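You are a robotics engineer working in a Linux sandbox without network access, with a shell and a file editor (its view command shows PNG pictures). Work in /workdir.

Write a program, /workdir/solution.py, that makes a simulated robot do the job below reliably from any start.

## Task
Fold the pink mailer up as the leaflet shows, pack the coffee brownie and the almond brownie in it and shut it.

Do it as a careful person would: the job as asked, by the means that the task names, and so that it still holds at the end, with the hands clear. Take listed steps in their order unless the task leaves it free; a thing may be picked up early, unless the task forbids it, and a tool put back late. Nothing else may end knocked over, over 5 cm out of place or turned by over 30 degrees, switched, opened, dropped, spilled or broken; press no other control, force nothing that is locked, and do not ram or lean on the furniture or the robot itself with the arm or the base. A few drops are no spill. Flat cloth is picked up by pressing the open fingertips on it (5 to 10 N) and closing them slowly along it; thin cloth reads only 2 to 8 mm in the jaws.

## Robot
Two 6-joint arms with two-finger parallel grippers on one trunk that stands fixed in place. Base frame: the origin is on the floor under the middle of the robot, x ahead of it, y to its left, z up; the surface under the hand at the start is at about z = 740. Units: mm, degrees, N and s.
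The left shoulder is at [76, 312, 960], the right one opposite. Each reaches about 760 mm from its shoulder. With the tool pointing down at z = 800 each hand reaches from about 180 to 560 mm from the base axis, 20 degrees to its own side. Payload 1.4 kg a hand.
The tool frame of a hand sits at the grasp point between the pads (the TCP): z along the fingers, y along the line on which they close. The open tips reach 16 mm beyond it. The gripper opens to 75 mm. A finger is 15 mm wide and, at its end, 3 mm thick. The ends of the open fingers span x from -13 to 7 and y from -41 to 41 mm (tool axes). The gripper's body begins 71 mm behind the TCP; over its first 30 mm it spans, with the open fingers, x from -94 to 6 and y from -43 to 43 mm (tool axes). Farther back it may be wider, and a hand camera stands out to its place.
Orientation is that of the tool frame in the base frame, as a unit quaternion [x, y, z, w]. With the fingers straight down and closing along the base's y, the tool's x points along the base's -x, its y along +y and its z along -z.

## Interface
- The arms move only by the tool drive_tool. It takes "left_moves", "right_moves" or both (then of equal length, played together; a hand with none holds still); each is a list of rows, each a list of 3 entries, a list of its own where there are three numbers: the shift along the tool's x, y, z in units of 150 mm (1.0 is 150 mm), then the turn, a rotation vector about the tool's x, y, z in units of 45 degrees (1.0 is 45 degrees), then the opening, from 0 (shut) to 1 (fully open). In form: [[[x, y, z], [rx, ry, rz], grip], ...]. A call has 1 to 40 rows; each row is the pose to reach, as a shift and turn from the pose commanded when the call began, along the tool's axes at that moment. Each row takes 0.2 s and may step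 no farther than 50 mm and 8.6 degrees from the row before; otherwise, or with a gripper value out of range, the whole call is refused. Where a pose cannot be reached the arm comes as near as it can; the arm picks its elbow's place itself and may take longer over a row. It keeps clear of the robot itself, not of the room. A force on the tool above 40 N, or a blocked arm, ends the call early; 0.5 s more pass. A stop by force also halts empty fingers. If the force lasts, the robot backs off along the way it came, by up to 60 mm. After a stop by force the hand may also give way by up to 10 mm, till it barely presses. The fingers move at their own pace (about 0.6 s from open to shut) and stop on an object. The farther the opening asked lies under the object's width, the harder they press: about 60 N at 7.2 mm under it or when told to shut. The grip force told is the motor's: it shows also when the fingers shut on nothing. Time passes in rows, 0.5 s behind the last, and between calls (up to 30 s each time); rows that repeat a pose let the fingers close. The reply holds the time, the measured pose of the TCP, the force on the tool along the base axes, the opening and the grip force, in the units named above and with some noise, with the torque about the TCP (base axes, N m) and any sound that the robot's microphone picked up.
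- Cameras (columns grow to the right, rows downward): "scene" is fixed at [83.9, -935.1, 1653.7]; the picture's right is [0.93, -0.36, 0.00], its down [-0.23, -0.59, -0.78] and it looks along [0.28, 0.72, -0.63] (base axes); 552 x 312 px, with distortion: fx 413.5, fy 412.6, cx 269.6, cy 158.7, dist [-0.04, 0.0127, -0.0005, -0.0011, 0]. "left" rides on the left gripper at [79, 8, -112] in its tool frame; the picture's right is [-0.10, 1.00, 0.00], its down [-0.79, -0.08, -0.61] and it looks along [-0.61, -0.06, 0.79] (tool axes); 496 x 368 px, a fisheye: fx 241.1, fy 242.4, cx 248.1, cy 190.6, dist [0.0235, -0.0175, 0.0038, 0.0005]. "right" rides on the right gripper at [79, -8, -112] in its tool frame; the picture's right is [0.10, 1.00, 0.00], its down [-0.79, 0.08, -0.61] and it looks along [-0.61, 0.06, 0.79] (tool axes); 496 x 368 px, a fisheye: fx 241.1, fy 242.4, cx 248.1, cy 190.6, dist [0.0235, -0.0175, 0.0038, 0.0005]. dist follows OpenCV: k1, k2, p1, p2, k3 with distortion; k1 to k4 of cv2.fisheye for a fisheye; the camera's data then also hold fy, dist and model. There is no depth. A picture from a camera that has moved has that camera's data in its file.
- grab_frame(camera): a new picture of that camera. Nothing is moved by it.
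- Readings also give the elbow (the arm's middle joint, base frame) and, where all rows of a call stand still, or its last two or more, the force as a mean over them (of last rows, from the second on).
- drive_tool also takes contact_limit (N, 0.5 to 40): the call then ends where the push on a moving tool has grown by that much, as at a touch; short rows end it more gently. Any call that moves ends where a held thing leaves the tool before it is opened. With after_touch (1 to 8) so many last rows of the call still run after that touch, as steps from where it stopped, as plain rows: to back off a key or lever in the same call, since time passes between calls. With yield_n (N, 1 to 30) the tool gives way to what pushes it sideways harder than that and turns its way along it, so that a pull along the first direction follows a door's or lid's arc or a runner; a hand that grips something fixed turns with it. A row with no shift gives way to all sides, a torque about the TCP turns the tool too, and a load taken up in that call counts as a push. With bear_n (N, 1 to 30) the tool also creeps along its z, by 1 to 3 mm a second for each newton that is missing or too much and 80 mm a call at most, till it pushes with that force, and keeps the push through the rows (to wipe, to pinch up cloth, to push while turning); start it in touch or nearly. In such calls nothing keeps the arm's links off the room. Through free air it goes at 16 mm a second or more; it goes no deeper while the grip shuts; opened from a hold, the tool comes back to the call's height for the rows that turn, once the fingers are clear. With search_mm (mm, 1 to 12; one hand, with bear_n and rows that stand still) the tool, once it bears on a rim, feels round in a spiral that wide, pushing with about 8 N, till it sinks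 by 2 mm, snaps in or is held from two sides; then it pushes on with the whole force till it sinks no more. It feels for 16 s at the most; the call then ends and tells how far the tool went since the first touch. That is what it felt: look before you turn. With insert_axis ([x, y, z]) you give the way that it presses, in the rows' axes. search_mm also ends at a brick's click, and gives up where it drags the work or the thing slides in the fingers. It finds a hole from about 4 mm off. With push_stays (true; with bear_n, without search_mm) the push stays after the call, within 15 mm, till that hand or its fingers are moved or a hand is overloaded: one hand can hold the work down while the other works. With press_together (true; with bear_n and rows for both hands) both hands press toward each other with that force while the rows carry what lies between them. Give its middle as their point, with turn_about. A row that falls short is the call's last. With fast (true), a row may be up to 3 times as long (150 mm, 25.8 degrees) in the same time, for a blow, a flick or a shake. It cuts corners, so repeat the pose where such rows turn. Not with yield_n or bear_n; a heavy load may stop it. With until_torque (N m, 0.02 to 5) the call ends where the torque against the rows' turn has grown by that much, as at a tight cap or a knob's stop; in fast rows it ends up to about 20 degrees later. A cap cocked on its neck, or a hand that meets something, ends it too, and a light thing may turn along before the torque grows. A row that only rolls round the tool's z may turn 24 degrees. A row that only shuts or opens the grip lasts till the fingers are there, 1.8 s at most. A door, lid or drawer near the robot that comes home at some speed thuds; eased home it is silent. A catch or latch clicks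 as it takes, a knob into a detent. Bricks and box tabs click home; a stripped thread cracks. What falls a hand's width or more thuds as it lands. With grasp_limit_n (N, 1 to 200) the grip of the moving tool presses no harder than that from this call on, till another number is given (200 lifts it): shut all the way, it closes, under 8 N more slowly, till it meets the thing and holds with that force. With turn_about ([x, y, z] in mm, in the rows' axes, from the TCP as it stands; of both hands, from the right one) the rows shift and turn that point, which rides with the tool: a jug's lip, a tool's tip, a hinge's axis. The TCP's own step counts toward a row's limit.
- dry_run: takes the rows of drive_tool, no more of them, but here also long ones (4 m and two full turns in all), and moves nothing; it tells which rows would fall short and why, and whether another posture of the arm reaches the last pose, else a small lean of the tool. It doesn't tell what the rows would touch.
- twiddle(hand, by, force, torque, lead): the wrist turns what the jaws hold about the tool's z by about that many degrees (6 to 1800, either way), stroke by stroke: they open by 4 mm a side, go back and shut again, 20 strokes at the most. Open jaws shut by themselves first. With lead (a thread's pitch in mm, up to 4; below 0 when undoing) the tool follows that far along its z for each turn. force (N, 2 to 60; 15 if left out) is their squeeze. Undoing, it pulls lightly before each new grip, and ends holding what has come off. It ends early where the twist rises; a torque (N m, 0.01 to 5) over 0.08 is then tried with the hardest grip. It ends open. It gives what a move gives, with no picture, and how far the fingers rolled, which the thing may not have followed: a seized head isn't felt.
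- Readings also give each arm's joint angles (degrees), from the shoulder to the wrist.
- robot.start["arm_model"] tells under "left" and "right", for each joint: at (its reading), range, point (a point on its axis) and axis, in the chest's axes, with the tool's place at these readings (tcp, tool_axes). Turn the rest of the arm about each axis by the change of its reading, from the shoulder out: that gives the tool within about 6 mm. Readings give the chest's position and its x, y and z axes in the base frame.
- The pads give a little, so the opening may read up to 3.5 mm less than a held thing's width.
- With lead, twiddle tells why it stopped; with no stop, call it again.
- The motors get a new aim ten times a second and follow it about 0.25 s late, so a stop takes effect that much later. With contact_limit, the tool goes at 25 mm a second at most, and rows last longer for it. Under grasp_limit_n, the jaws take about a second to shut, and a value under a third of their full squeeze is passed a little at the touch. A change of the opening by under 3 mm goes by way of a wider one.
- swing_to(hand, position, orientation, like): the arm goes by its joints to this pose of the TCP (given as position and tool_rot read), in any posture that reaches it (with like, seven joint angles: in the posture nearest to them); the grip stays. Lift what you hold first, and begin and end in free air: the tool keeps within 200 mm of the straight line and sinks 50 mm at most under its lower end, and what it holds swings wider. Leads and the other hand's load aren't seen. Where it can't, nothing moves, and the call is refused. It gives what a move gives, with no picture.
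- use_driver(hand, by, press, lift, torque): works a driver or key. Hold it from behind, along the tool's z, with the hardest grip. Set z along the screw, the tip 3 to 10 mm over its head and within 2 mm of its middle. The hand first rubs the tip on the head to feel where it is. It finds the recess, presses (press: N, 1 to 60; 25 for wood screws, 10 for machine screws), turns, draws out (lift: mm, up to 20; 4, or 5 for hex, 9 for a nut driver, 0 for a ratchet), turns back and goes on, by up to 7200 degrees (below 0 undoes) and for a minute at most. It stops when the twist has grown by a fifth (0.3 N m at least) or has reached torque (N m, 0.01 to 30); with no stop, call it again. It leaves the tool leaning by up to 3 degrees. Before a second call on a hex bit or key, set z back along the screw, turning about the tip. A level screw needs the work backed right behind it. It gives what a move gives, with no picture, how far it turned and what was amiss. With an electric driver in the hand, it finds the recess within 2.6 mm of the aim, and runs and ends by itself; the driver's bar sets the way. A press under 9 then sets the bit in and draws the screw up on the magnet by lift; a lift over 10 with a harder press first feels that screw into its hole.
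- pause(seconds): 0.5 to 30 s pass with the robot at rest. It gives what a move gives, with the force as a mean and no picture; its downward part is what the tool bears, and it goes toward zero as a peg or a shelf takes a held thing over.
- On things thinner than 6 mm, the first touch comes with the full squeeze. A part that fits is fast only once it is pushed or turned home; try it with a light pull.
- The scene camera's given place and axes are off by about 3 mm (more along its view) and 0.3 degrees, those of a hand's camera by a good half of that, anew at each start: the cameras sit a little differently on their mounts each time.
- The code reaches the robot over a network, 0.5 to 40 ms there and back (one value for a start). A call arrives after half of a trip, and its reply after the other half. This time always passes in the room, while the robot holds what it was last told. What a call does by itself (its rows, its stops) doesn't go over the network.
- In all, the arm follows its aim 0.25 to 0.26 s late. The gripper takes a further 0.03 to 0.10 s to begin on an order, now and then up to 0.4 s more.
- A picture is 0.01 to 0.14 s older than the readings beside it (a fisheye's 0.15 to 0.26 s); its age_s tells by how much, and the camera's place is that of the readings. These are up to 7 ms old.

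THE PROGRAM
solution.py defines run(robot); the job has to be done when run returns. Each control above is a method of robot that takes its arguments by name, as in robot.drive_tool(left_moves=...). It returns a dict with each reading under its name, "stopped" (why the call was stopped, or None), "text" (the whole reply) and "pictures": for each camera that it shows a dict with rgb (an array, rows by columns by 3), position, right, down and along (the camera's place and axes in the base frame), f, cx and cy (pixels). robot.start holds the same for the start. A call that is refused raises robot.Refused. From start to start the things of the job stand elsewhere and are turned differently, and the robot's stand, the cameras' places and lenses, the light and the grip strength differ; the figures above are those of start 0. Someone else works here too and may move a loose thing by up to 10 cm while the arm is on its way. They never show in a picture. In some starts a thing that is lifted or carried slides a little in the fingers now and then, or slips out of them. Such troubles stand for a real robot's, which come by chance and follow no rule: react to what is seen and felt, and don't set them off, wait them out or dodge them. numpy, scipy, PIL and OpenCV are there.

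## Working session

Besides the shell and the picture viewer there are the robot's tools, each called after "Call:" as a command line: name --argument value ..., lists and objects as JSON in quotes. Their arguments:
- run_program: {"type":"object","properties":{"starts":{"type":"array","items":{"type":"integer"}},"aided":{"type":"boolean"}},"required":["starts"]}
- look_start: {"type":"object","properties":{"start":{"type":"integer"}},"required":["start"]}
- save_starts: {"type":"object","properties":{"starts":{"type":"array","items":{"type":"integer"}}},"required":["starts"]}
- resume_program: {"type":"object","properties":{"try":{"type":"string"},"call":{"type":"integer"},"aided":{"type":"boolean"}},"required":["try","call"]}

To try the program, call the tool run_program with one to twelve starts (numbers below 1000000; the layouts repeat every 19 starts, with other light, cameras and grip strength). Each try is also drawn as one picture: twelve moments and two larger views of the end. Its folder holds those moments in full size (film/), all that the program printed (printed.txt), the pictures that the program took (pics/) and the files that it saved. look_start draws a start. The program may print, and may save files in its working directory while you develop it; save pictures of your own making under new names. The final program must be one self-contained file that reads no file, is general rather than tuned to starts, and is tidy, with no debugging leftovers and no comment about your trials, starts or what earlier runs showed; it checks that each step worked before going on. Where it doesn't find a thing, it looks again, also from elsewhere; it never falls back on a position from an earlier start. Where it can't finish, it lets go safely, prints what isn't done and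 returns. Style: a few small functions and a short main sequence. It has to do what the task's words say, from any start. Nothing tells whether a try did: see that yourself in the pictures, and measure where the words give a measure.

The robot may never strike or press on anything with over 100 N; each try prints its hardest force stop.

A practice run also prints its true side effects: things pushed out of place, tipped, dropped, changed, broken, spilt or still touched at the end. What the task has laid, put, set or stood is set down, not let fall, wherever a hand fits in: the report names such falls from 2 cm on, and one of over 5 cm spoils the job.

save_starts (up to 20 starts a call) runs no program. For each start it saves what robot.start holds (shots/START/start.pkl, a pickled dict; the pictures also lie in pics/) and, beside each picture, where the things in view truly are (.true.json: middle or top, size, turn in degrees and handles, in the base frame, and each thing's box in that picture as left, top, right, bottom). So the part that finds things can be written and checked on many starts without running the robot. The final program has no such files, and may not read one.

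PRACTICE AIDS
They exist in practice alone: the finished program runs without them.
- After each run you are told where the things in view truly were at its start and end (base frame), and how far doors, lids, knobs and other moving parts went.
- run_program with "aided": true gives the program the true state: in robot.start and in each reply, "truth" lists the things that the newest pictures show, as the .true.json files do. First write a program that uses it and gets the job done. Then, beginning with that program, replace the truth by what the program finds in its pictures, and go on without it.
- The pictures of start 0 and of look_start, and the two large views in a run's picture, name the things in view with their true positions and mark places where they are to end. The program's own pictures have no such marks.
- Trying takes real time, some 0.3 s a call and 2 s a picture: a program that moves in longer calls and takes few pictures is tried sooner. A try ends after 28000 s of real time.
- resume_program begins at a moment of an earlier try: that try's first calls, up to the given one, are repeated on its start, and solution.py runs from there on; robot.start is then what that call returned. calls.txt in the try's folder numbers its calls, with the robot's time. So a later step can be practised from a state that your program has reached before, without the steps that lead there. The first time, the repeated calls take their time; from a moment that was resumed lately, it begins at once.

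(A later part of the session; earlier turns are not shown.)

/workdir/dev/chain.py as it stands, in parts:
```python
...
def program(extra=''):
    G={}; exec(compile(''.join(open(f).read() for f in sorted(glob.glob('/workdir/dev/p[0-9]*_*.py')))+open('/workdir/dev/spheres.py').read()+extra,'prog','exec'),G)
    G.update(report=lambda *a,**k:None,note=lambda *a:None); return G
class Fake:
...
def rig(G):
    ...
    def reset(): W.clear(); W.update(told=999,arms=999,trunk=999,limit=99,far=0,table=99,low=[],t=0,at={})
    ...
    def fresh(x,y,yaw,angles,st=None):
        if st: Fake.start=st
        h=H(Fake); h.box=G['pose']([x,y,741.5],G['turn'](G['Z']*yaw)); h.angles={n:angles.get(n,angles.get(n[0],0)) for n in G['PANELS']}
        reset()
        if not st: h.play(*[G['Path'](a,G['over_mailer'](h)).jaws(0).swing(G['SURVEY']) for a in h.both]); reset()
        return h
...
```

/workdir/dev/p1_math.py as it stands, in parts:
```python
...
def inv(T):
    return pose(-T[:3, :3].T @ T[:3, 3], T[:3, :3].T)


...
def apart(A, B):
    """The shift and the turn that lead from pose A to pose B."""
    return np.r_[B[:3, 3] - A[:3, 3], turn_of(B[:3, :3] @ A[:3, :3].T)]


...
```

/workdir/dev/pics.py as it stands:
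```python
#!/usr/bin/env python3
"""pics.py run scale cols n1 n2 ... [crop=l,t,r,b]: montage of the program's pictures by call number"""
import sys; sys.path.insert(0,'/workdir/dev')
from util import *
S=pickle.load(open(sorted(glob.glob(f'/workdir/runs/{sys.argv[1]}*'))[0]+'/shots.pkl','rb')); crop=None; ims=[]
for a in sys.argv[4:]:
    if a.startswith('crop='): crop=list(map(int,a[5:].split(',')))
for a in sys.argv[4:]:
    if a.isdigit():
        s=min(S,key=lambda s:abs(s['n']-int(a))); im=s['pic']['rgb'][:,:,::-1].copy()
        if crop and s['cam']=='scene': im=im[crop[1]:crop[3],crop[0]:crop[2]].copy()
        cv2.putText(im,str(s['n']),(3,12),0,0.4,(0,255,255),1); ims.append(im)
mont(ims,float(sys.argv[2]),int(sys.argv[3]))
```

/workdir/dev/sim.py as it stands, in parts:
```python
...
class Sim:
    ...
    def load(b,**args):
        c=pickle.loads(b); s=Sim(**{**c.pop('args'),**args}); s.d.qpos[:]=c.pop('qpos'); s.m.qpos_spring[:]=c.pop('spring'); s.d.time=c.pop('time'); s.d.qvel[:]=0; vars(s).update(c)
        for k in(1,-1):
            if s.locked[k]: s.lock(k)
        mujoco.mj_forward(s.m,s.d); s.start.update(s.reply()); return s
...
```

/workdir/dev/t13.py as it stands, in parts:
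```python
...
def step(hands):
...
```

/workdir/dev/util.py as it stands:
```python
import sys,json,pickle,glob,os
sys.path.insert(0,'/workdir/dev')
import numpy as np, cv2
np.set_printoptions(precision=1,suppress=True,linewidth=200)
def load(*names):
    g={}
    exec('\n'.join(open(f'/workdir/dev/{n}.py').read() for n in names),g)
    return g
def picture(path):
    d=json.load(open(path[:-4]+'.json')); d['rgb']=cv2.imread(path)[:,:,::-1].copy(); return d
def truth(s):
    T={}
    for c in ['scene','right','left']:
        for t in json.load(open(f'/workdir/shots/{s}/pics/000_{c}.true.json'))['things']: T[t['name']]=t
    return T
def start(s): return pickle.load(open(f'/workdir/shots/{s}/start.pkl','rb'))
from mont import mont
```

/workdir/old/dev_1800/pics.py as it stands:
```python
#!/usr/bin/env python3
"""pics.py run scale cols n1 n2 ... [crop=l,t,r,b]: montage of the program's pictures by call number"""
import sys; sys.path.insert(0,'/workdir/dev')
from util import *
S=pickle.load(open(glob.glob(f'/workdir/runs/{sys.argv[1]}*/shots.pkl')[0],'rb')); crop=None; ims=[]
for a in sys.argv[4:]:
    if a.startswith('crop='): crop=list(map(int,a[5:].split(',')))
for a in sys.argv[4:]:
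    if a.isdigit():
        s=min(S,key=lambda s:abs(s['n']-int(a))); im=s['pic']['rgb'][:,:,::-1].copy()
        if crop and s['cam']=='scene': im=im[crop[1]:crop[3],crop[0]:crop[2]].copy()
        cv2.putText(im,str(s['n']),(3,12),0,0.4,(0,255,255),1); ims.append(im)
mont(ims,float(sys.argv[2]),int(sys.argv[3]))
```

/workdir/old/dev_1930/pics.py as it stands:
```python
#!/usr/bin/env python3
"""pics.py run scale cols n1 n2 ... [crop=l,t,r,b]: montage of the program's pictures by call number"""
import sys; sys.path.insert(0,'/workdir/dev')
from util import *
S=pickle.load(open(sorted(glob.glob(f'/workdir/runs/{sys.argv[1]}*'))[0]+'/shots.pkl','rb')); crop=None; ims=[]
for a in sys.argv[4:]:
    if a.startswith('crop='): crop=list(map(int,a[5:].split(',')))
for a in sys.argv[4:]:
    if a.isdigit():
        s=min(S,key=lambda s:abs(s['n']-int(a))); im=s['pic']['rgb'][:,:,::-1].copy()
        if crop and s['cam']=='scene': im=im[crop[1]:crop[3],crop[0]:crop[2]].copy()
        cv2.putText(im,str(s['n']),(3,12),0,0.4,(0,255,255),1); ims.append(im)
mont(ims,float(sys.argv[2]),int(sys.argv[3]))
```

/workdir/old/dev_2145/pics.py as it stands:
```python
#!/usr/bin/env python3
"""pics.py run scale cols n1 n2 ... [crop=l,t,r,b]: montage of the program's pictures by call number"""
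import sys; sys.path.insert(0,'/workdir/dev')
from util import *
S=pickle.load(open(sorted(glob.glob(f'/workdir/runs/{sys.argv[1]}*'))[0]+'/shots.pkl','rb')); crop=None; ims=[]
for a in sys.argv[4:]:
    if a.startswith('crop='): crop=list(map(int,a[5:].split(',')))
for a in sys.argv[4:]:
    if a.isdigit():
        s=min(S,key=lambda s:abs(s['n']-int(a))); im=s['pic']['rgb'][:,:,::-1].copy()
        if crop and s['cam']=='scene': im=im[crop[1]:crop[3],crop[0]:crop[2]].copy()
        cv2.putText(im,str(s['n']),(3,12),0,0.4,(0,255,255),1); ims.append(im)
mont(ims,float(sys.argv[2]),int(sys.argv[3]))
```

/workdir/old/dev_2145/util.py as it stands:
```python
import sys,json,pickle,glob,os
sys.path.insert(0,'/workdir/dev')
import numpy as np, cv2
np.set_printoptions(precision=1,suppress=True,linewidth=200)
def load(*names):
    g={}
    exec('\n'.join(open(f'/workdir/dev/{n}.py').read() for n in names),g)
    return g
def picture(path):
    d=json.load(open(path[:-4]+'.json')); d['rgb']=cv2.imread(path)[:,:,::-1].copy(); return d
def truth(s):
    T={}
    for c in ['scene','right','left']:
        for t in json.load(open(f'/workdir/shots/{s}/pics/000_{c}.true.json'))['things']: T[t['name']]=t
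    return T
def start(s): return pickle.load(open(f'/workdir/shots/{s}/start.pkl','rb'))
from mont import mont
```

View /workdir/v/m.png

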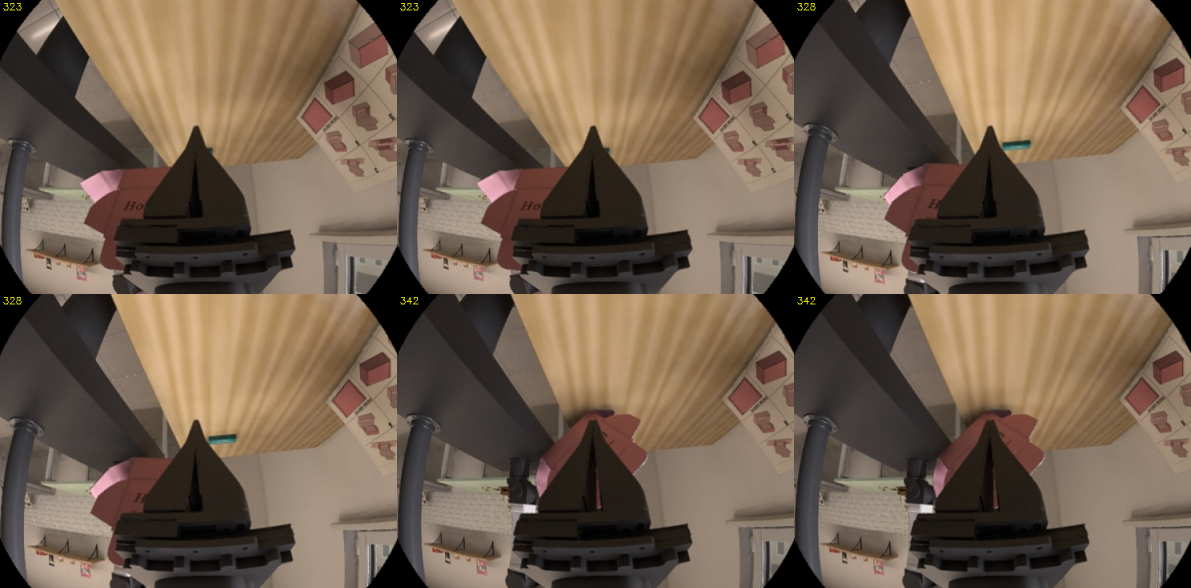

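```bash
cd /workdir; for f in runs/052*/log.txt; do s=$(echo $f | grep -o 'start[0-9]*'); grep -E " rolled|rim 7 14 0|40 N|click|backed" $f | grep -v "half" | sed -E "s|^|${s:5} |; s/stopped in.*passed its limit/force/; s/\(the readings.*@/@/" | cut -c1-130; done
```

```text
1   #233 STOPPED force at 40 N @ push_back:20<finish_back:1<bend:5
10 #343 rolled:  | r tip(89,45,49) off(-1,21,24) F(-4,2,-10) g17
10 #345 rim 7 14 0:  | r tip(95,-31,72) off(0,11,6) F(-1,-3,-14) g9
10   #355 t=753.2 ['heard: click, click'] @ press_rim:3<lock_side:15<close_side:16
10 #356 rim 7 14 0:  | r tip(94,-39,70) off(1,4,4) F(-1,0,-16) g9
10 #395 rolled:  | l tip(-89,36,38) off(1,13,13) F(2,-1,-4) g15
10 #397 rim 7 14 0:  | l tip(-94,-42,69) off(2,0,3) F(0,2,-17) g9
10   #402 t=864.1 ['heard: click, click'] @ press_rim:3<lock_side:12<close_side:16
11 #317 rolled:  | r tip(83,40,42) off(-6,15,16) F(-2,-2,-4) g20
11   #318 STOPPED force at 40 N @ lock_side:2<close_side:16<raise_side:6
13 #522 backed off:  | r tip(261,28,85) off(2,5,8) F(-1,0,-2) g1
13 #532 rolled:  | r tip(85,43,57) off(-5,19,31) F(-6,7,-14) g17
13 #534 rim 7 14 0:  | r tip(91,-28,85) off(-5,15,19) F(-2,1,-21) g9
13   #535 STOPPED force at 40 N @ press_rim:3<lock_side:8<close_side:16
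13   #542 t=1111.0 ['heard: click, click'] @ press_rim:3<lock_side:15<close_side:16
13 #574 rolled:  | l tip(-86,44,53) off(4,20,28) F(4,4,-12) g18 | r tip(100,-44,67) off(-5,4,1) F(3,-3,-9) g9
13 #577 rim 7 14 0:  | l tip(-92,-42,69) off(4,0,3) F(-1,1,-16) g15
13   #581 t=1201.7 ['heard: click, click'] @ press_rim:3<lock_side:15<close_side:16
14 #356 rolled:  | r tip(84,41,46) off(-6,17,21) F(-3,1,-7) g17
14 #358 rim 7 14 0:  | r tip(90,-33,74) off(-6,9,8) F(1,-2,-15) g10
14   #364 t=745.5 ['heard: click, click'] @ press_rim:3<lock_side:15<close_side:16
14 #397 rolled:  | l tip(-84,42,48) off(6,17,23) F(3,2,-8) g17 | r tip(100,-47,70) off(-3,1,4) F(0,1,-15) g10
14 #400 rim 7 14 0:  | l tip(-91,-42,70) off(5,1,4) F(-1,2,-16) g10
14   #408 t=848.1 ['heard: click, click'] @ press_rim:3<lock_side:15<close_side:16
14 #410 rim 7 14 0:  | l tip(-92,-43,68) off(2,1,3) F(0,2,-16) g9 | r tip(100,-46,69) off(-3,2,4) F(0,0,-14) g10
15 #332 rolled:  | r tip(87,48,52) off(-2,24,27) F(-4,2,-10) g17
15 #335 rim 7 14 0:  | r tip(95,-37,70) off(-1,5,4) F(0,-1,-15) g9
15   #346 t=724.2 ['heard: click, click'] @ press_rim:3<lock_side:15<close_side:16
15 #348 rim 7 14 0:  | r tip(96,-39,68) off(1,4,3) F(-1,-1,-15) g9
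15 #397 rolled:  | l tip(-86,42,46) off(3,18,20) F(3,0,-7) g17 | r tip(96,-44,68) off(3,-1,2) F(-2,2,-16) g9
15 #400 rim 7 14 0:  | l tip(-95,-43,70) off(1,-1,4) F(1,3,-18) g10
15   #402 t=857.9 ['heard: click, click'] @ press_rim:3<lock_side:15<close_side:16
17 #303 rolled:  | r tip(87,43,48) off(-3,19,23) F(-4,2,-9) g17
17 #306 rim 7 14 0:  | r tip(92,-40,71) off(-4,2,5) F(0,2,-17) g15
17   #310 t=685.1 ['heard: click, click'] @ press_rim:3<lock_side:15<close_side:16
17 #344 rolled:  | l tip(-87,44,44) off(3,20,19) F(3,-1,-5) g16 | r tip(99,-40,69) off(-1,3,3) F(0,0,-14) g9
17 #346 rim 7 14 0:  | l tip(-89,-31,84) off(7,11,18) F(1,2,-22) g17
17   #352 STOPPED force at 40 N @ press_rim:3<lock_side:15<close_side:16
17   #354 t=784.4 ['heard: click, click'] @ press_rim:3<lock_side:12<close_side:16
18 #379 rolled:  | r tip(90,44,46) off(0,20,21) F(-4,1,-8) g17
18 #382 rim 7 14 0:  | r tip(96,-41,72) off(0,1,6) F(-1,3,-19) g8
18   #388 t=787.2 ['heard: click, click'] @ press_rim:3<lock_side:15<close_side:16
18 #422 rolled:  | l tip(-88,42,48) off(1,17,23) F(4,3,-10) g15 | r tip(104,-45,69) off(2,0,3) F(-2,2,-16) g9
18 #424 rim 7 14 0:  | l tip(-93,-41,71) off(2,1,5) F(0,2,-17) g15
18   #430 t=884.5 ['heard: click, click'] @ press_rim:3<lock_side:15<close_side:16
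3 #331 rolled:  | r tip(88,39,44) off(-2,15,18) F(-4,2,-8) g18
3 #333 rim 7 14 0:  | r tip(93,-34,72) off(-2,8,6) F(0,-2,-14) g9
3   #339 t=721.9 ['heard: click, click'] @ press_rim:3<lock_side:15<close_side:16
3 #370 rolled:  | l tip(-82,44,51) off(8,20,26) F(3,2,-8) g18 | r tip(102,-42,70) off(0,2,4) F(-1,1,-16) g10
3 #373 rim 7 14 0:  | l tip(-92,-37,71) off(4,5,5) F(-1,-1,-15) g9 | r tip(102,-42,70) off(0,2,4) F(-1,1,-16) g10
3   #380 t=819.5 ['heard: click, click'] @ press_rim:3<lock_side:12<close_side:16
4 #318 rolled:  | r tip(87,44,48) off(-2,20,22) F(-3,0,-7) g17
4 #321 rim 7 14 0:  | r tip(94,-43,70) off(-1,0,4) F(-1,3,-18) g9
4   #331 t=703.9 ['heard: click, click'] @ press_rim:3<lock_side:12<close_side:16
4 #382 rolled:  | l tip(-84,42,48) off(6,18,23) F(3,2,-9) g19 | r tip(100,-42,68) off(1,1,2) F(-1,1,-15) g9
4 #385 rim 7 14 0:  | l tip(-93,-40,71) off(2,2,5) F(0,1,-17) g9
4   #387 t=835.7 ['heard: click, click'] @ press_rim:3<lock_side:15<close_side:16
6   #183 STOPPED force at 40 N @ push_back:20<finish_back:1<bend:5
6 #431 rolled:  | r tip(87,43,50) off(-3,19,25) F(-5,4,-12) g17
6 #436 rim 7 14 0:  | r tip(93,-37,73) off(-2,5,7) F(-1,1,-18) g9
6   #442 t=874.7 ['heard: click, click'] @ press_rim:3<lock_side:15<close_side:16
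6 #477 rolled:  | l tip(-86,43,50) off(4,19,25) F(4,2,-9) g17 | r tip(98,-47,70) off(0,1,5) F(-1,2,-17) g9
6 #480 rim 7 14 0:  | l tip(-94,-42,70) off(1,0,4) F(1,2,-17) g9 | r tip(98,-46,70) off(-1,2,4) F(-1,2,-17) g9
6   #482 t=961.4 ['heard: click, click'] @ press_rim:3<lock_side:15<close_side:16
8 #302 rolled:  | l tip(-102,-13,56) off(-4,-9,0) F(3,3,-23) g48 | r tip(87,44,47) off(-3,20,22) F(-4,1,-9) g17
8 #304 rim 7 14 0:  | r tip(93,-29,73) off(-3,13,7) F(0,-4,-13) g9
8   #305 t=649.8 ['heard: click, click'] @ press_rim:3<lock_side:8<close_side:16
8 #337 rolled:  | l tip(-85,38,39) off(5,14,14) F(2,-2,-3) g17 | r tip(100,-46,69) off(-5,2,3) F(1,0,-13) g10
8 #339 rim 7 14 0:  | l tip(-88,-36,80) off(8,6,14) F(0,4,-22) g18
8   #347 t=758.2 ['heard: click, click'] @ press_rim:3<lock_side:15<close_side:16
8 #349 rim 7 14 0:  | l tip(-92,-44,67) off(2,0,2) F(0,1,-15) g9 | r tip(100,-44,68) off(-5,4,2) F(1,-1,-12) g10
```

```bash
cd /workdir; python3 dev/pics.py 052_start13 1 3 153 155 166 168 182 184; grep -E "fit" runs/052_start13/log.txt | sed -n 3,14p | cut -c1-150
```

```text
#105 fit 0.98 0.1s true(452,96,-154) err(-1.4,-0.6,-0.3) 
#126 fit 0.98 0.2s true(412,19,-111) err(-0.4,-0.4,-0.4) 
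#141 fit 0.98 0.1s true(416,3,-99) err(-0.0,-1.1,-0.4) 
#155 fit 0.98 0.2s true(414,4,-99) err(0.1,-0.5,-0.4) 
#168 fit -0.27 0.2s true(396,-12,-119) err(-177.7,117.7,21.7) B=17[-1] Rbe=22[0] Lfe=-4[0]
#184 fit 0.98 0.2s true(388,-43,-103) err(-0.9,-2.0,-0.3) B=17 Rbe=28[22] Lfe=1[5]
#202 fit 0.98 0.3s true(407,-12,-99) err(-0.8,-0.9,-0.3) B=17 Rbe=28[22] Lfe=1[6]
#221 fit 0.98 0.3s true(409,-11,-98) err(-3.5,-1.6,-0.3) Rbe=28 Lfe=1
#240 fit 0.98 0.4s true(409,-11,-98) err(-2.5,-1.3,-0.3) Lid=-1[-7] Rbe=27
#259 fit 0.97 0.4s true(407,-14,-99) err(-1.6,-1.9,-0.3) Lid=-1[-4] Rbe=25
#278 fit 0.97 0.5s true(406,-15,-99) err(-3.3,-1.5,-0.9) Lid=-0[-7] Rbe=24
#295 fit 0.98 0.3s true(433,-3,-92) err(-0.5,-1.0,-0.3) Rbe=24
```

View /workdir/v/m.png

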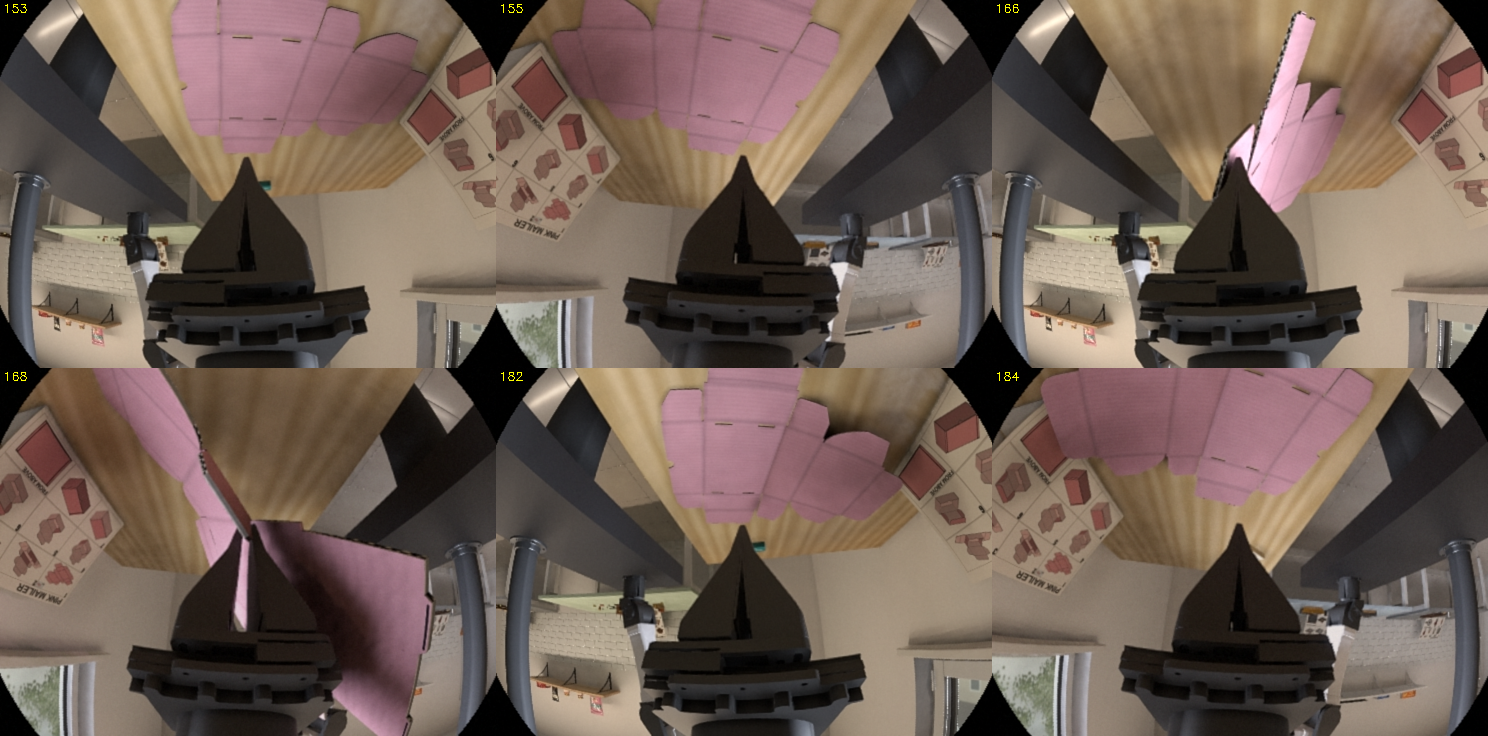

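```bash
cd /workdir; awk '/^#184 fit/,/checkpoint turn_ears/' runs/052_start13/log.txt | grep -v -E "slid|squeezed|opened" | cut -c1-170 | head -50; for f in runs/052*/log.txt; do echo $(echo $f | grep -o 'start[0-9]*') $(grep -E "^== checkpoint" $f | sed -E 's/== checkpoint (.{8}).*t=([0-9]+).*/\1:\2/'); done
```

```text
#184 fit 0.98 0.2s true(388,-43,-103) err(-0.9,-2.0,-0.3) B=17 Rbe=28[22] Lfe=1[5]
#202 fit 0.98 0.3s true(407,-12,-99) err(-0.8,-0.9,-0.3) B=17 Rbe=28[22] Lfe=1[6]
#213 back top: B=17 Rbe=28 box=409,-9,-99,0 | l tip(-20,-28,0) off(-5,0,-2) F(1,0,-17) g52 | r tip(80,66,60) off(3,2,10) F(-3,-3,-3) g0
#215 back free:  | l tip(-10,-15,80) off(4,13,19) F(1,0,-7) g52 | r tip(212,120,110) off(1,5,10) F(-1,-1,-2) g0
#221 fit 0.98 0.3s true(409,-11,-98) err(-3.5,-1.6,-0.3) Rbe=28 Lfe=1
== checkpoint raise_back call 221 t=395.3
#232 back top: box=411,-8,-98,0 | l tip(-10,-100,-1) off(-10,0,-2) F(4,1,-21) g30 | r tip(77,52,44) off(6,32,11) F(-4,-10,-11) g0
#234 back free:  | l tip(7,-84,84) off(7,17,23) F(6,2,-13) g30 | r tip(209,92,121) off(2,4,9) F(-2,0,-2) g0
#240 fit 0.98 0.4s true(409,-11,-98) err(-2.5,-1.3,-0.3) Lid=-1[-7] Rbe=27
#251 back top:  | l tip(-8,-105,-1) off(-8,-5,-2) F(5,2,-22) g30 | r tip(79,50,42) off(7,30,9) F(-5,-10,-11) g0
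#253 back free:  | l tip(10,-91,83) off(9,10,22) F(6,4,-13) g30 | r tip(210,90,122) off(3,1,9) F(-3,1,-2) g0
#259 fit 0.97 0.4s true(407,-14,-99) err(-1.6,-1.9,-0.3) Lid=-1[-4] Rbe=25
#270 back top: Rbe=25 box=409,-10,-99,0 | l tip(-9,-103,-1) off(-9,-3,-3) F(4,1,-21) g30 | r tip(77,50,43) off(6,30,10) F(-5,-10,-11) g0
#272 back free:  | l tip(7,-89,82) off(7,11,22) F(7,3,-13) g30 | r tip(211,95,120) off(4,7,7) F(-2,-2,-2) g0
#278 fit 0.97 0.5s true(406,-15,-99) err(-3.3,-1.5,-0.9) Lid=-0[-7] Rbe=24
== checkpoint raise_front call 278 t=520.9
#295 fit 0.98 0.3s true(433,-3,-92) err(-0.5,-1.0,-0.3) Rbe=24
#302 roll 45: box=435,0,-92,0 | l tip(-167,-14,0) off(3,0,-1) F(0,0,-15) g57
#310 fit 0.98 0.3s true(433,-3,-92) err(-1.2,-0.4,-0.3) Rbe=24 Li=14
#317 roll 45: Li=14 | r tip(167,-15,0) off(-3,-1,-1) F(1,0,-15) g57
#325 fit 0.98 0.3s true(433,-4,-92) err(-1.0,0.3,-0.3) Rbe=24 Ri=14 Li=14
#332 roll 41: Ri=14 box=435,-1,-92,0 | r tip(60,-63,-2) off(1,1,-3) F(0,0,-16) g53
#340 fit 0.98 0.3s true(434,-5,-92) err(-1.7,0.3,-0.4) Rbe=24 Ri=14 Li=15
#347 roll 41: box=436,-2,-92,0 | r tip(61,-62,0) off(1,2,0) F(0,0,-17) g57
#355 fit 0.98 0.3s true(433,-5,-92) err(-2.0,-0.4,-0.4) Rbe=24 Ri=14 Lfe=1[4] Li=15
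#369 front top: box=435,-2,-92,0 | l tip(-15,27,-1) off(-3,-1,-3) F(0,0,-17) g24 | r tip(68,-19,37) off(0,5,5) F(-1,7,-10) g40
#371 front free:  | l tip(-8,34,97) off(3,7,16) F(1,0,-4) g24 | r tip(124,-75,150) off(-4,7,17) F(-2,3,-9) g40
#376 fit 0.98 0.3s true(434,-6,-91) err(-2.3,-0.0,-0.2) Rbe=24 Ri=15 Li=15
== checkpoint turn_ears call 376 t=700.1
start1 calibrat:0 clear_ta:148 begin_ba:227 raise_ba:407
start10 calibrat:0 clear_ta:149 begin_ba:230 raise_ba:370 raise_fr:408 turn_ear:571 raise_si:665 pack_bot:876 shut_lid:979 end call:1070
start11 calibrat:0 clear_ta:146 begin_ba:227 raise_ba:309 raise_fr:346 turn_ear:517 raise_si:611
start13 calibrat:0 clear_ta:149 begin_ba:201 raise_ba:395 raise_fr:520 turn_ear:700 raise_si:836 pack_bot:1215 shut_lid:1342 end call:1429
start14 calibrat:0 clear_ta:152 begin_ba:208 raise_ba:385 raise_fr:426 turn_ear:572 raise_si:665 pack_bot:862 shut_lid:1009 end call:1100
start15 calibrat:0 clear_ta:152 begin_ba:238 raise_ba:354 raise_fr:394 turn_ear:540 raise_si:632 pack_bot:871 shut_lid:972 end call:1060
start17 calibrat:0 clear_ta:150 begin_ba:235 raise_ba:321 raise_fr:360 turn_ear:515 raise_si:609 pack_bot:794 shut_lid:896 end call:983
start18 calibrat:0 clear_ta:153 begin_ba:243 raise_ba:391 raise_fr:448 turn_ear:616 raise_si:710 pack_bot:897 shut_lid:1006 end call:1097
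start3 calibrat:0 clear_ta:151 begin_ba:232 raise_ba:335 raise_fr:394 turn_ear:545 raise_si:640 pack_bot:829 shut_lid:933
start4 calibrat:0 clear_ta:150 begin_ba:230 raise_ba:336 raise_fr:375 turn_ear:516 raise_si:611 pack_bot:849 shut_lid:952
start6 calibrat:0 clear_ta:151 begin_ba:234 raise_ba:335 raise_fr:476 turn_ear:684 raise_si:783 pack_bot:974 shut_lid:1082 end call:1155
start8 calibrat:0 clear_ta:150 begin_ba:203 raise_ba:307 raise_fr:346 turn_ear:491 raise_si:585 pack_bot:772 shut_lid:880 end call:969
```

```bash
cd /workdir; for f in runs/052*/log.txt runs/049*/log.txt; do s=$(echo $f | grep -o '0.._start[0-9]*' | sed s/_start/-/); awk -v s=$s '/^== checkpoint/{on=($3=="raise_back")} / fit /{match($0,/true\([^)]*\)/); b=substr($0,RSTART+4,RLENGTH-4)} on&&(/back top/||/40 N/){sub(/.*back top:[^|]*/,""); print s,b,substr($0,1,110)}' $f; done; sed -n 1,80p dev/chain.py
```

```text
052-1 (432,5,-103)   #233 STOPPED stopped in row 30 (left hand): the force on the tool passed its limit at 40 N (the readings are
052-10 (378,9,-91) | l tip(-3,-104,-2) off(-3,-4,-3) F(0,0,-16) g30 | r tip(76,28,36) off(6,8,2) F(-4,-7,-10) g0
052-11 (389,-3,-94) | l tip(-3,-103,-1) off(-3,-3,-3) F(0,0,-17) g30 | r tip(73,29,33) off(4,10,-1) F(-1,-8,-8) g0
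052-13 (409,-11,-98) | l tip(-10,-100,-1) off(-10,0,-2) F(4,1,-21) g30 | r tip(77,52,44) off(6,32,11) F(-4,-10,-11) g0
052-13 (409,-11,-98) | l tip(-8,-105,-1) off(-8,-5,-2) F(5,2,-22) g30 | r tip(79,50,42) off(7,30,9) F(-5,-10,-11) g0
052-13 (407,-14,-99) | l tip(-9,-103,-1) off(-9,-3,-3) F(4,1,-21) g30 | r tip(77,50,43) off(6,30,10) F(-5,-10,-11) g0
052-14 (424,3,-102) | l tip(0,-102,0) off(0,-3,-2) F(0,0,-16) g30 | r tip(73,22,40) off(3,2,4) F(-3,-6,-10) g0
052-15 (394,-1,-89) | l tip(-2,-101,1) off(-2,-2,-2) F(0,0,-17) g30 | r tip(73,29,32) off(3,9,-2) F(0,-8,-7) g0
052-17 (380,-10,-89) | l tip(3,-96,1) off(2,4,0) F(-3,-2,-12) g30 | r tip(76,29,33) off(6,9,-3) F(-2,-8,-8) g0
052-18 (359,-2,-90) | l tip(0,-95,1) off(0,5,-1) F(-2,-2,-14) g30 | r tip(75,25,36) off(5,6,1) F(-3,-7,-9) g0
052-3 (415,-1,-97) | l tip(0,-100,-1) off(0,0,-2) F(-2,-1,-14) g30 | r tip(77,33,34) off(7,13,1) F(-3,-8,-9) g0
052-4 (405,-4,-91) | l tip(-4,-102,0) off(-5,-2,-2) F(2,1,-19) g30 | r tip(74,26,34) off(4,6,-1) F(-2,-7,-8) g0
052-6 (434,2,-97)   #183 STOPPED stopped in row 31 (left hand): the force on the tool passed its limit at 40 N (the readings are
052-6 (428,0,-98) | l tip(0,-105,0) off(0,-5,-2) F(0,1,-18) g30 | r tip(78,31,34) off(7,10,-1) F(-3,-8,-8) g0
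052-8 (424,6,-98) | l tip(1,-104,0) off(2,-4,-1) F(-1,0,-17) g30 | r tip(74,32,37) off(5,12,1) F(-2,-8,-9) g0
049-0 (388,-2,-87) | l tip(-4,-102,-2) off(-4,-2,-3) F(0,0,-17) g30 | r tip(75,28,35) off(5,8,0) F(-2,-7,-8) g0
049-12 (384,-1,-89) | l tip(-1,-99,-2) off(-1,1,-3) F(-2,-1,-13) g30 | r tip(77,31,33) off(8,10,-2) F(-3,-8,-8) g0
049-13 (409,-1,-98) | l tip(-6,-99,-2) off(-6,1,-5) F(0,-1,-15) g30 | r tip(75,29,34) off(4,10,1) F(-2,-8,-9) g0
049-16 (425,5,-97) | l tip(-2,-107,-1) off(-3,-8,-4) F(1,2,-18) g30 | r tip(78,33,34) off(8,13,0) F(-4,-8,-9) g0
049-18 (363,-1,-90) | l tip(-3,-99,0) off(-3,1,-1) F(1,0,-17) g30 | r tip(76,30,31) off(6,9,-4) F(-2,-8,-7) g0
049-2 (393,1,-94) | l tip(-2,-103,0) off(-2,-3,-2) F(0,0,-17) g30 | r tip(74,29,36) off(5,8,1) F(-3,-7,-9) g0
049-5 (433,-1,-103) | l tip(-3,-104,0) off(-3,-5,-2) F(1,1,-18) g30 | r tip(74,27,39) off(2,7,6) F(-3,-7,-10) g0
049-6 (432,3,-97)   #186 STOPPED stopped in row 30 (left hand): the force on the tool passed its limit at 40 N (the readings are
049-6 (433,-4,-101) | l tip(0,-106,-1) off(-1,-6,-3) F(0,1,-17) g30 | r tip(75,33,36) off(5,13,1) F(-3,-8,-9) g0
049-7 (412,1,-96) | l tip(0,-102,0) off(0,-2,-2) F(-1,0,-16) g30 | r tip(79,35,34) off(9,15,0) F(-5,-8,-9) g0
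049-8 (425,6,-98) | l tip(1,-104,0) off(1,-4,-1) F(0,1,-17) g30 | r tip(76,32,36) off(6,12,2) F(-3,-8,-9) g0
049-9 (355,0,-86) | l tip(-5,-101,0) off(-6,-2,-3) F(2,1,-19) g30 | r tip(74,23,34) off(4,4,0) F(-2,-7,-9) g0
"""kinematic dry run: trunk, limit, arm-arm clearance, leaflet need, the low zone, and hand-panel nearness"""
import sys,glob; sys.path.insert(0,'/workdir/dev')
from util import *
def program(extra=''):
    G={}; exec(compile(''.join(open(f).read() for f in sorted(glob.glob('/workdir/dev/p[0-9]*_*.py')))+open('/workdir/dev/spheres.py').read()+extra,'prog','exec'),G)
    G.update(report=lambda *a,**k:None,note=lambda *a:None); return G
class Fake:
    start=start(17)
def rig(G):
    H=G['Hands']; W={}
    def reset(): W.clear(); W.update(told=999,arms=999,trunk=999,limit=99,far=0,table=99,low=[],t=0,at={})
    def play(self,*paths,**o):
        n=max(len(p.rows) for p in paths)
        for p in paths: p.wait(n-len(p.rows))
        f=sys._getframe(1)
        while f.f_code.co_name in('place','play','<lambda>'): f=f.f_back
        for i in range(n):
            for p in paths:
                a=p.arm; a.told=a.inverse(a.row(*p.rows[i])); a.angles=a.q; a.gap=max(a.grip*75,2) if a.grip or o.get('grasp_limit_n')!=20 and a.gap!=40 else 40; a.reading=a.forward(a.q)
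            lim=min(min((p.arm.q-G['LOW']).min(),(G['HIGH']-p.arm.q).min(),p.arm.q[2]-21) for p in paths); v=dict(limit=lim)
            if i%2==0 or i==n-1:
                B=[a.balls(a.q,a.grip*75) for a in self.both]; A=np.vstack([b[7:] for b in B])
                v.update(told=G['clearance'](*[a.balls(getattr(a,'told',a.q),a.grip*75) for a in self.both]),arms=G['clearance'](*B),
                   trunk=(np.linalg.norm(np.maximum(0,abs(A[:,:3]-[10,0,820])-[150,445,35]),axis=1)-A[:,3]).min(),table=(A[:,2]-A[:,3]-740)[A[:,3]>3].min())
                W['far']=max(W['far'],(A[:,0]+A[:,3]/.875-(A[:,2]-740)*.554)[abs(A[:,1])-A[:,3]<300].max(initial=0)); W['low'].append(A[A[:,2]-A[:,3]<772])
            for k in v:
                if v[k]<W[k]: W[k]=v[k]; W['at'][k]=f'{f.f_code.co_name}:{f.f_lineno-f.f_code.co_firstlineno}.{i}/{n}'
        W['t']+=n*.2+.5; self.heard='click'
    H.play=play; H.place=lambda self,*p,**k: play(self,*p); G['Arm'].felt=lambda a:a.push; G['Arm'].lag=property(lambda a:np.array([0,0,-4.])); H.look=lambda *a: None
    def fresh(x,y,yaw,angles,st=None):
        if st: Fake.start=st
        h=H(Fake); h.box=G['pose']([x,y,741.5],G['turn'](G['Z']*yaw)); h.angles={n:angles.get(n,angles.get(n[0],0)) for n in G['PANELS']}
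        reset()
        if not st: h.play(*[G['Path'](a,G['over_mailer'](h)).jaws(0).swing(G['SURVEY']) for a in h.both]); reset()
        return h
    return fresh,W,reset
def line(W,far):
    return f"t{W['t']:.0f} "+(f"far+{W['far']-far:.0f} " if W['far']>far-5 else '')+' '.join(f"{k}={W[k]:.0f}@{W['at'][k]}" for k,l in dict(told=14,arms=10,trunk=28,limit=.01,table=2).items() if W[k]<l)
FOOT=[698,770,704,654,716,769,822,642,752,592,675,708,613,722,768,708,817,700,610]
def whole(s):
    G=program(); fresh,W,reset=rig(G); T=truth(s); m=T['pink mailer']; h=fresh(*m['centre'][:2],m['yaw'],{},start(s)); h.far=FOOT[s]
    h.brownies={n:G['lying'](*T[n+' brownie']['centre'][:2],T[n+' brownie']['yaw']) for n in('almond','coffee')}
    G['see_table']=lambda h:G['stand_aside'](h,*h.both); G['fit_blank']=lambda *a:None; G['find_brownie']=lambda c,n,*a:h.brownies[n]
    G['fit_mailer']=lambda c,b,a,u=(),locked=():(b,a,1,1)
    class C: pose=np.eye(4); card=np.zeros((9,9),np.float32); project=lambda p:p[:,:2]*0
    G['Hands'].look=lambda *a:C; out=[]
    def cal(h):
        G['stand_aside'](h,*h.both)
        for a in h.both:
            fr=G['over_mailer'](h,(340,-30-40*a.side),(400,30-40*a.side)); V=[v for v in G['VIEWS'] if G['Path'](a,fr).room(v)>2]; a.sights=[0]*9
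            if len(V)<9: out.append(f'   views {a.name} {len(V)}')
            for v in V: h.place(G['Path'](a,fr).swing(v))
            h.play(G['Path'](a,fr).swing(G['SURVEY'])); G['stand_aside'](h,a)
    total=0
    for step in (cal,)+G['STEPS'][1:]:
        reset()
        try: step(h)
        except G['NotDone'] as e: out.append(f'   {step.__name__} NOTDONE {e}')
        l=line(W,h.far); total+=W['t']
        if len(l.split())>1: out.append(f'   {step.__name__} {l}')
    return f'{s} F{h.far} t{total:.0f}\n'+'\n'.join(out)
if __name__=='__main__':
    import multiprocessing as mp
    with mp.Pool(2) as p:
        for l in p.imap(whole,map(int,sys.argv[1:])): print(l)
```

```bash
cd /workdir/dev; cat spheres.py | head -40; cat > t20.py <<'EOF'
import pickle,sys,numpy as np
from chain import *
np.set_printoptions(precision=0,suppress=True,linewidth=200)
def case(G,fresh,W,reset,run,box,step,tag='raise_back',angles={'back':45}):
    h=fresh(*box,angles)
    if run:
        ck=pickle.load(open(f'/workdir/runs/{run}/ck_{tag}.pkl','rb'))
        for a,v in zip(h.both,ck['arms']): a.error=v['error']
    best=[1e9,None]; cl=G['clearance']
    def spy(A,B):
        d=np.linalg.norm(A[:,None,:3]-B[None,:,:3],axis=2)-A[:,None,3]-B[None,:,3]; i,j=np.unravel_index(d.argmin(),d.shape)
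        if d.min()<best[0]: best[:]=d.min(),(int(i),int(j),A[i],B[j])
        return d.min()
    G['clearance']=spy; reset(); step(h); G['clearance']=cl
    return f"{box} arms={W['arms']:.0f}@{W['at']['arms']} told={W['told']:.0f} trunk={W['trunk']:.0f} lim={W['limit']:.0f} far={W['far']:.0f} {best[1]}"
if __name__=='__main__':
    G=program(); fresh,W,reset=rig(G)
    for run,box in (('052_start1',(432,5,-103)),('052_start6',(434,2,-97)),('052_start13',(409,-11,-98)),('052_start14',(424,3,-102)),('052_start8',(424,6,-98)),('052_start10',(378,9,-91)),('052_start11',(389,-3,-94)),('052_start4',(405,-4,-91)),('049_start5',(433,-1,-103))):
        print(run,case(G,fresh,W,reset,run,box,lambda h:G['finish_back'](h,h.right)))
EOF
python3 t20.py
```

```text
HAND = np.array([(-44, 0, -135, 32), (-44, 0, -108, 32), (80, 0, -118, 19), (45, 0, -121, 9), (15, 0, -121, 9)]
                + [(x, y, -83, 17) for x in (-84, -60, -36, -10) for y in (-36, -12, 12, 36)], float)
FINGER = np.array([(1.5, 1, 14.5, 1.8), (-6, 1, 14.5, 1.8), (1, 2, 4, 2.5), (-15, 2, 4, 2.5), (0, 3.5, -9, 4), (-13, 3.5, -9, 4),
                   (-26, 3.5, -9, 4), (-3, 6.5, -24, 7), (-20, 6.5, -24, 7), (-36, 6.5, -24, 7), (-6, 11, -42, 11),
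                   (-27, 11, -42, 11), (-48, 11, -42, 11), (-8, 17, -60, 13), (-34, 17, -60, 13), (-60, 15, -58, 13), (-86, 12, -62, 12)])
def balls(self, q, gap):
    """Spheres (x, y, z, radius) that cover the arm from the shoulder to the fingertips."""
    T = self.truly(q)
    shift = T @ inv(self.forward(q))
    pitch, fore = q[1] + q[2] + q[3], q[1] + q[2] - CRANK
    shoulder = np.array([SHOULDER, 0, 0])
    elbow = shoulder + UPPER * np.array([sin(q[1]), 0, cos(q[1])])
    knuckle = elbow + FORE * np.array([sin(fore), 0, cos(fore)])
    wrist = knuckle + WRIST * np.array([sin(pitch), 0, cos(pitch)])
    crook = elbow + 60 * np.array([-cos(q[1] + q[2]), 0, sin(q[1] + q[2])])
    links = np.vstack([np.linspace(shoulder, elbow, 7), np.linspace(crook, knuckle, 8),
                       wrist + np.outer([0, 45, 75], [-cos(pitch), 0, sin(pitch)])])
    links = apply(shift @ self.base @ self.mirror @ pose(R=turn(Z * q[0])), links)
    fingers = [FINGER[:, :3] * [1, s, 1] + [0, s * gap / 2, 0] for s in (1, -1)]
    return np.c_[np.vstack([links, apply(T, np.vstack([HAND[:, :3], *fingers]))]),
                 np.r_[[38] * 6, 48, 46, [32] * 6, 42, 36, 36, 34, HAND[:, 3], FINGER[:, 3], FINGER[:, 3]]]

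Arm.balls = balls
def clearance(a, b):
    """The least distance between two sets of spheres."""
    return (np.linalg.norm(a[:, None, :3] - b[None, :, :3], axis=2) - a[:, None, 3] - b[None, :, 3]).min()


052_start1 (432, 5, -103) arms=122@push_back:25.0/28 told=144 trunk=112 lim=10 far=583 (45, 39, array([353.,  27., 782.,   4.]), array([438., -69., 778.,   2.]))
052_start6 (434, 2, -97) arms=122@push_back:20.30/36 told=149 trunk=106 lim=8 far=609 (45, 39, array([353.,  16., 782.,   4.]), array([448., -71., 777.,   2.]))
052_start13 (409, -11, -98) arms=121@push_back:20.30/36 told=139 trunk=83 lim=8 far=580 (45, 39, array([329.,   4., 782.,   4.]), array([420., -84., 777.,   2.]))
052_start14 (424, 3, -102) arms=122@push_back:20.32/36 told=145 trunk=103 lim=10 far=579 (45, 39, array([345.,  24., 782.,   4.]), array([431., -71., 777.,   2.]))
052_start8 (424, 6, -98) arms=122@push_back:20.32/36 told=150 trunk=97 lim=9 far=595 (45, 39, array([344.,  21., 782.,   4.]), array([436., -67., 777.,   2.]))
052_start10 (378, 9, -91) arms=122@push_back:20.32/36 told=153 trunk=42 lim=9 far=575 (45, 39, array([297.,  14., 782.,   4.]), array([399., -62., 777.,   2.]))
052_start11 (389, -3, -94) arms=121@push_back:20.32/36 told=147 trunk=58 lim=8 far=575 (45, 39, array([308.,   6., 782.,   4.]), array([405., -75., 777.,   2.]))
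052_start4 (405, -4, -91) arms=121@push_back:20.32/36 told=142 trunk=67 lim=7 far=604 (45, 39, array([324.,   1., 782.,   4.]), array([425., -75., 776.,   2.]))
049_start5 (433, -1, -103) arms=122@push_back:20.30/36 told=140 trunk=113 lim=13 far=584 (45, 39, array([354.,  21., 782.,   4.]), array([438., -75., 776.,   2.]))
```

```bash
cd /workdir/dev; cat > t21.py <<'EOF'
import pickle,sys,glob,numpy as np
from chain import program
np.set_printoptions(precision=1,suppress=True,linewidth=200)
P=program(''); inv,apart=P['inv'],P['apart']
for f in sorted(glob.glob('/workdir/runs/052*')):
    F=pickle.load(open(f+'/fits.pkl','rb')); S={s['n']:s for s in pickle.load(open(f+'/shots.pkl','rb'))}
    for x in F:
        s=S[x['ns'][0]]
        if len(x['ns'])==1 and s['cam']!='scene' and x['true'][0] is not None:
            B=x['off']@x['true'][0]; e=lambda T:apart(np.eye(4),inv(B)@T)[[0,1,5]]
            T,gap=s['tools']['right']
            print(f[-7:],x['ns'],'prior',e(x['box']),'glance',e(x['out'][0]),round(x['out'][2],2),'heel',P['apply'](inv(B)@T,P['HEEL']),'tip',P['apply'](inv(B)@T,P['TIP']),gap,{k:round(x['true'][1].get(k,0)) for k in('front','back','lid')},{k:round(x['out'][1][k]) for k in('front','back','lid')})
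EOF
python3 t21.py
```

```text
start10 [382] prior [ 1.6 -8.1  3.3] glance [4.9 2.1 0.8] 1.0 heel [101.2 -43.6  70.8] tip [97.2 26.1 18.5] 9.4 {'front': 84, 'back': 84, 'lid': -4} {'front': 88, 'back': 84, 'lid': -4}
start13 [559] prior [  6.6 -13.8   4.4] glance [ 8.1 -1.5 -0.6] 0.99 heel [ 99.5 -44.7  67.5] tip [93.4 25.1 15.6] 9.8 {'front': 84, 'back': 84, 'lid': 0} {'front': 88, 'back': 81, 'lid': 2}
start14 [380] prior [  4.5 -12.5   3.8] glance [ 6.  -0.3  0.8] 0.99 heel [ 98.4 -47.2  70. ] tip [93.2 22.3 17.5] 9.7 {'front': 84, 'back': 84, 'lid': -7} {'front': 88, 'back': 82, 'lid': -5}
start15 [363] prior [ 1.2 -2.8  1.7] glance [ 2.3  0.2 -0.3] 0.98 heel [ 97.9 -42.6  68.3] tip [95.6 26.5 15.1] 9.4 {'front': 84, 'back': 84, 'lid': -1} {'front': 88, 'back': 87, 'lid': -5}
start15 [383] prior [-0.4 -5.2  1. ] glance [ 2.6 -1.8  0. ] 0.98 heel [ 96.7 -46.1  68.3] tip [95.3 23.2 15.4] 9.4 {'front': 84, 'back': 85, 'lid': -1} {'front': 88, 'back': 86, 'lid': -4}
start17 [327] prior [ 2.2 -7.4  3.7] glance [5.2 2.7 0.2] 0.99 heel [ 98.8 -40.8  69.6] tip [94.9 29.  17.5] 9.7 {'front': 89, 'back': 85, 'lid': -1} {'front': 88, 'back': 87, 'lid': -4}
start18 [404] prior [ 3.6 -8.7  3. ] glance [5.4 1.4 0.5] 1.0 heel [100.4 -46.4  69.4] tip [96.1 22.6 16.2] 9.3 {'front': 84, 'back': 84, 'lid': -2} {'front': 88, 'back': 85, 'lid': -4}
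_start3 [356] prior [ 3.8 -8.   3.5] glance [7.  4.3 1. ] 0.99 heel [100.3 -42.   70.3] tip [95.5 27.5 18. ] 9.7 {'front': 84, 'back': 84, 'lid': -1} {'front': 88, 'back': 86, 'lid': -4}
_start4 [346] prior [ 4.  -4.3  2.8] glance [-3.4 -1.2  0.3] 0.98 heel [ 99.5 -39.3  68.5] tip [95.2 30.  15.7] 9.5 {'front': 84, 'back': 84, 'lid': -1} {'front': 88, 'back': 86, 'lid': -2}
_start4 [365] prior [ 1.7 -5.4  2.8] glance [-0.4 -1.4  0.8] 0.99 heel [ 99.2 -41.9  68.6] tip [95.4 27.5 15.9] 9.0 {'front': 84, 'back': 84, 'lid': -1} {'front': 88, 'back': 86, 'lid': -4}
_start6 [460] prior [ 5.2 -7.9  2.6] glance [3.2 1.  0.6] 0.99 heel [100.5 -44.   70.8] tip [97.1 25.6 18.5] 9.0 {'front': 84, 'back': 84, 'lid': -5} {'front': 88, 'back': 84, 'lid': -4}
_start8 [323] prior [  7.5 -10.1   2.5] glance [2.6 4.7 0.5] 0.98 heel [ 99.  -46.6  69. ] tip [93.9 23.2 16.9] 10.0 {'front': 91, 'back': 90, 'lid': -4} {'front': 88, 'back': 93, 'lid': -7}
```

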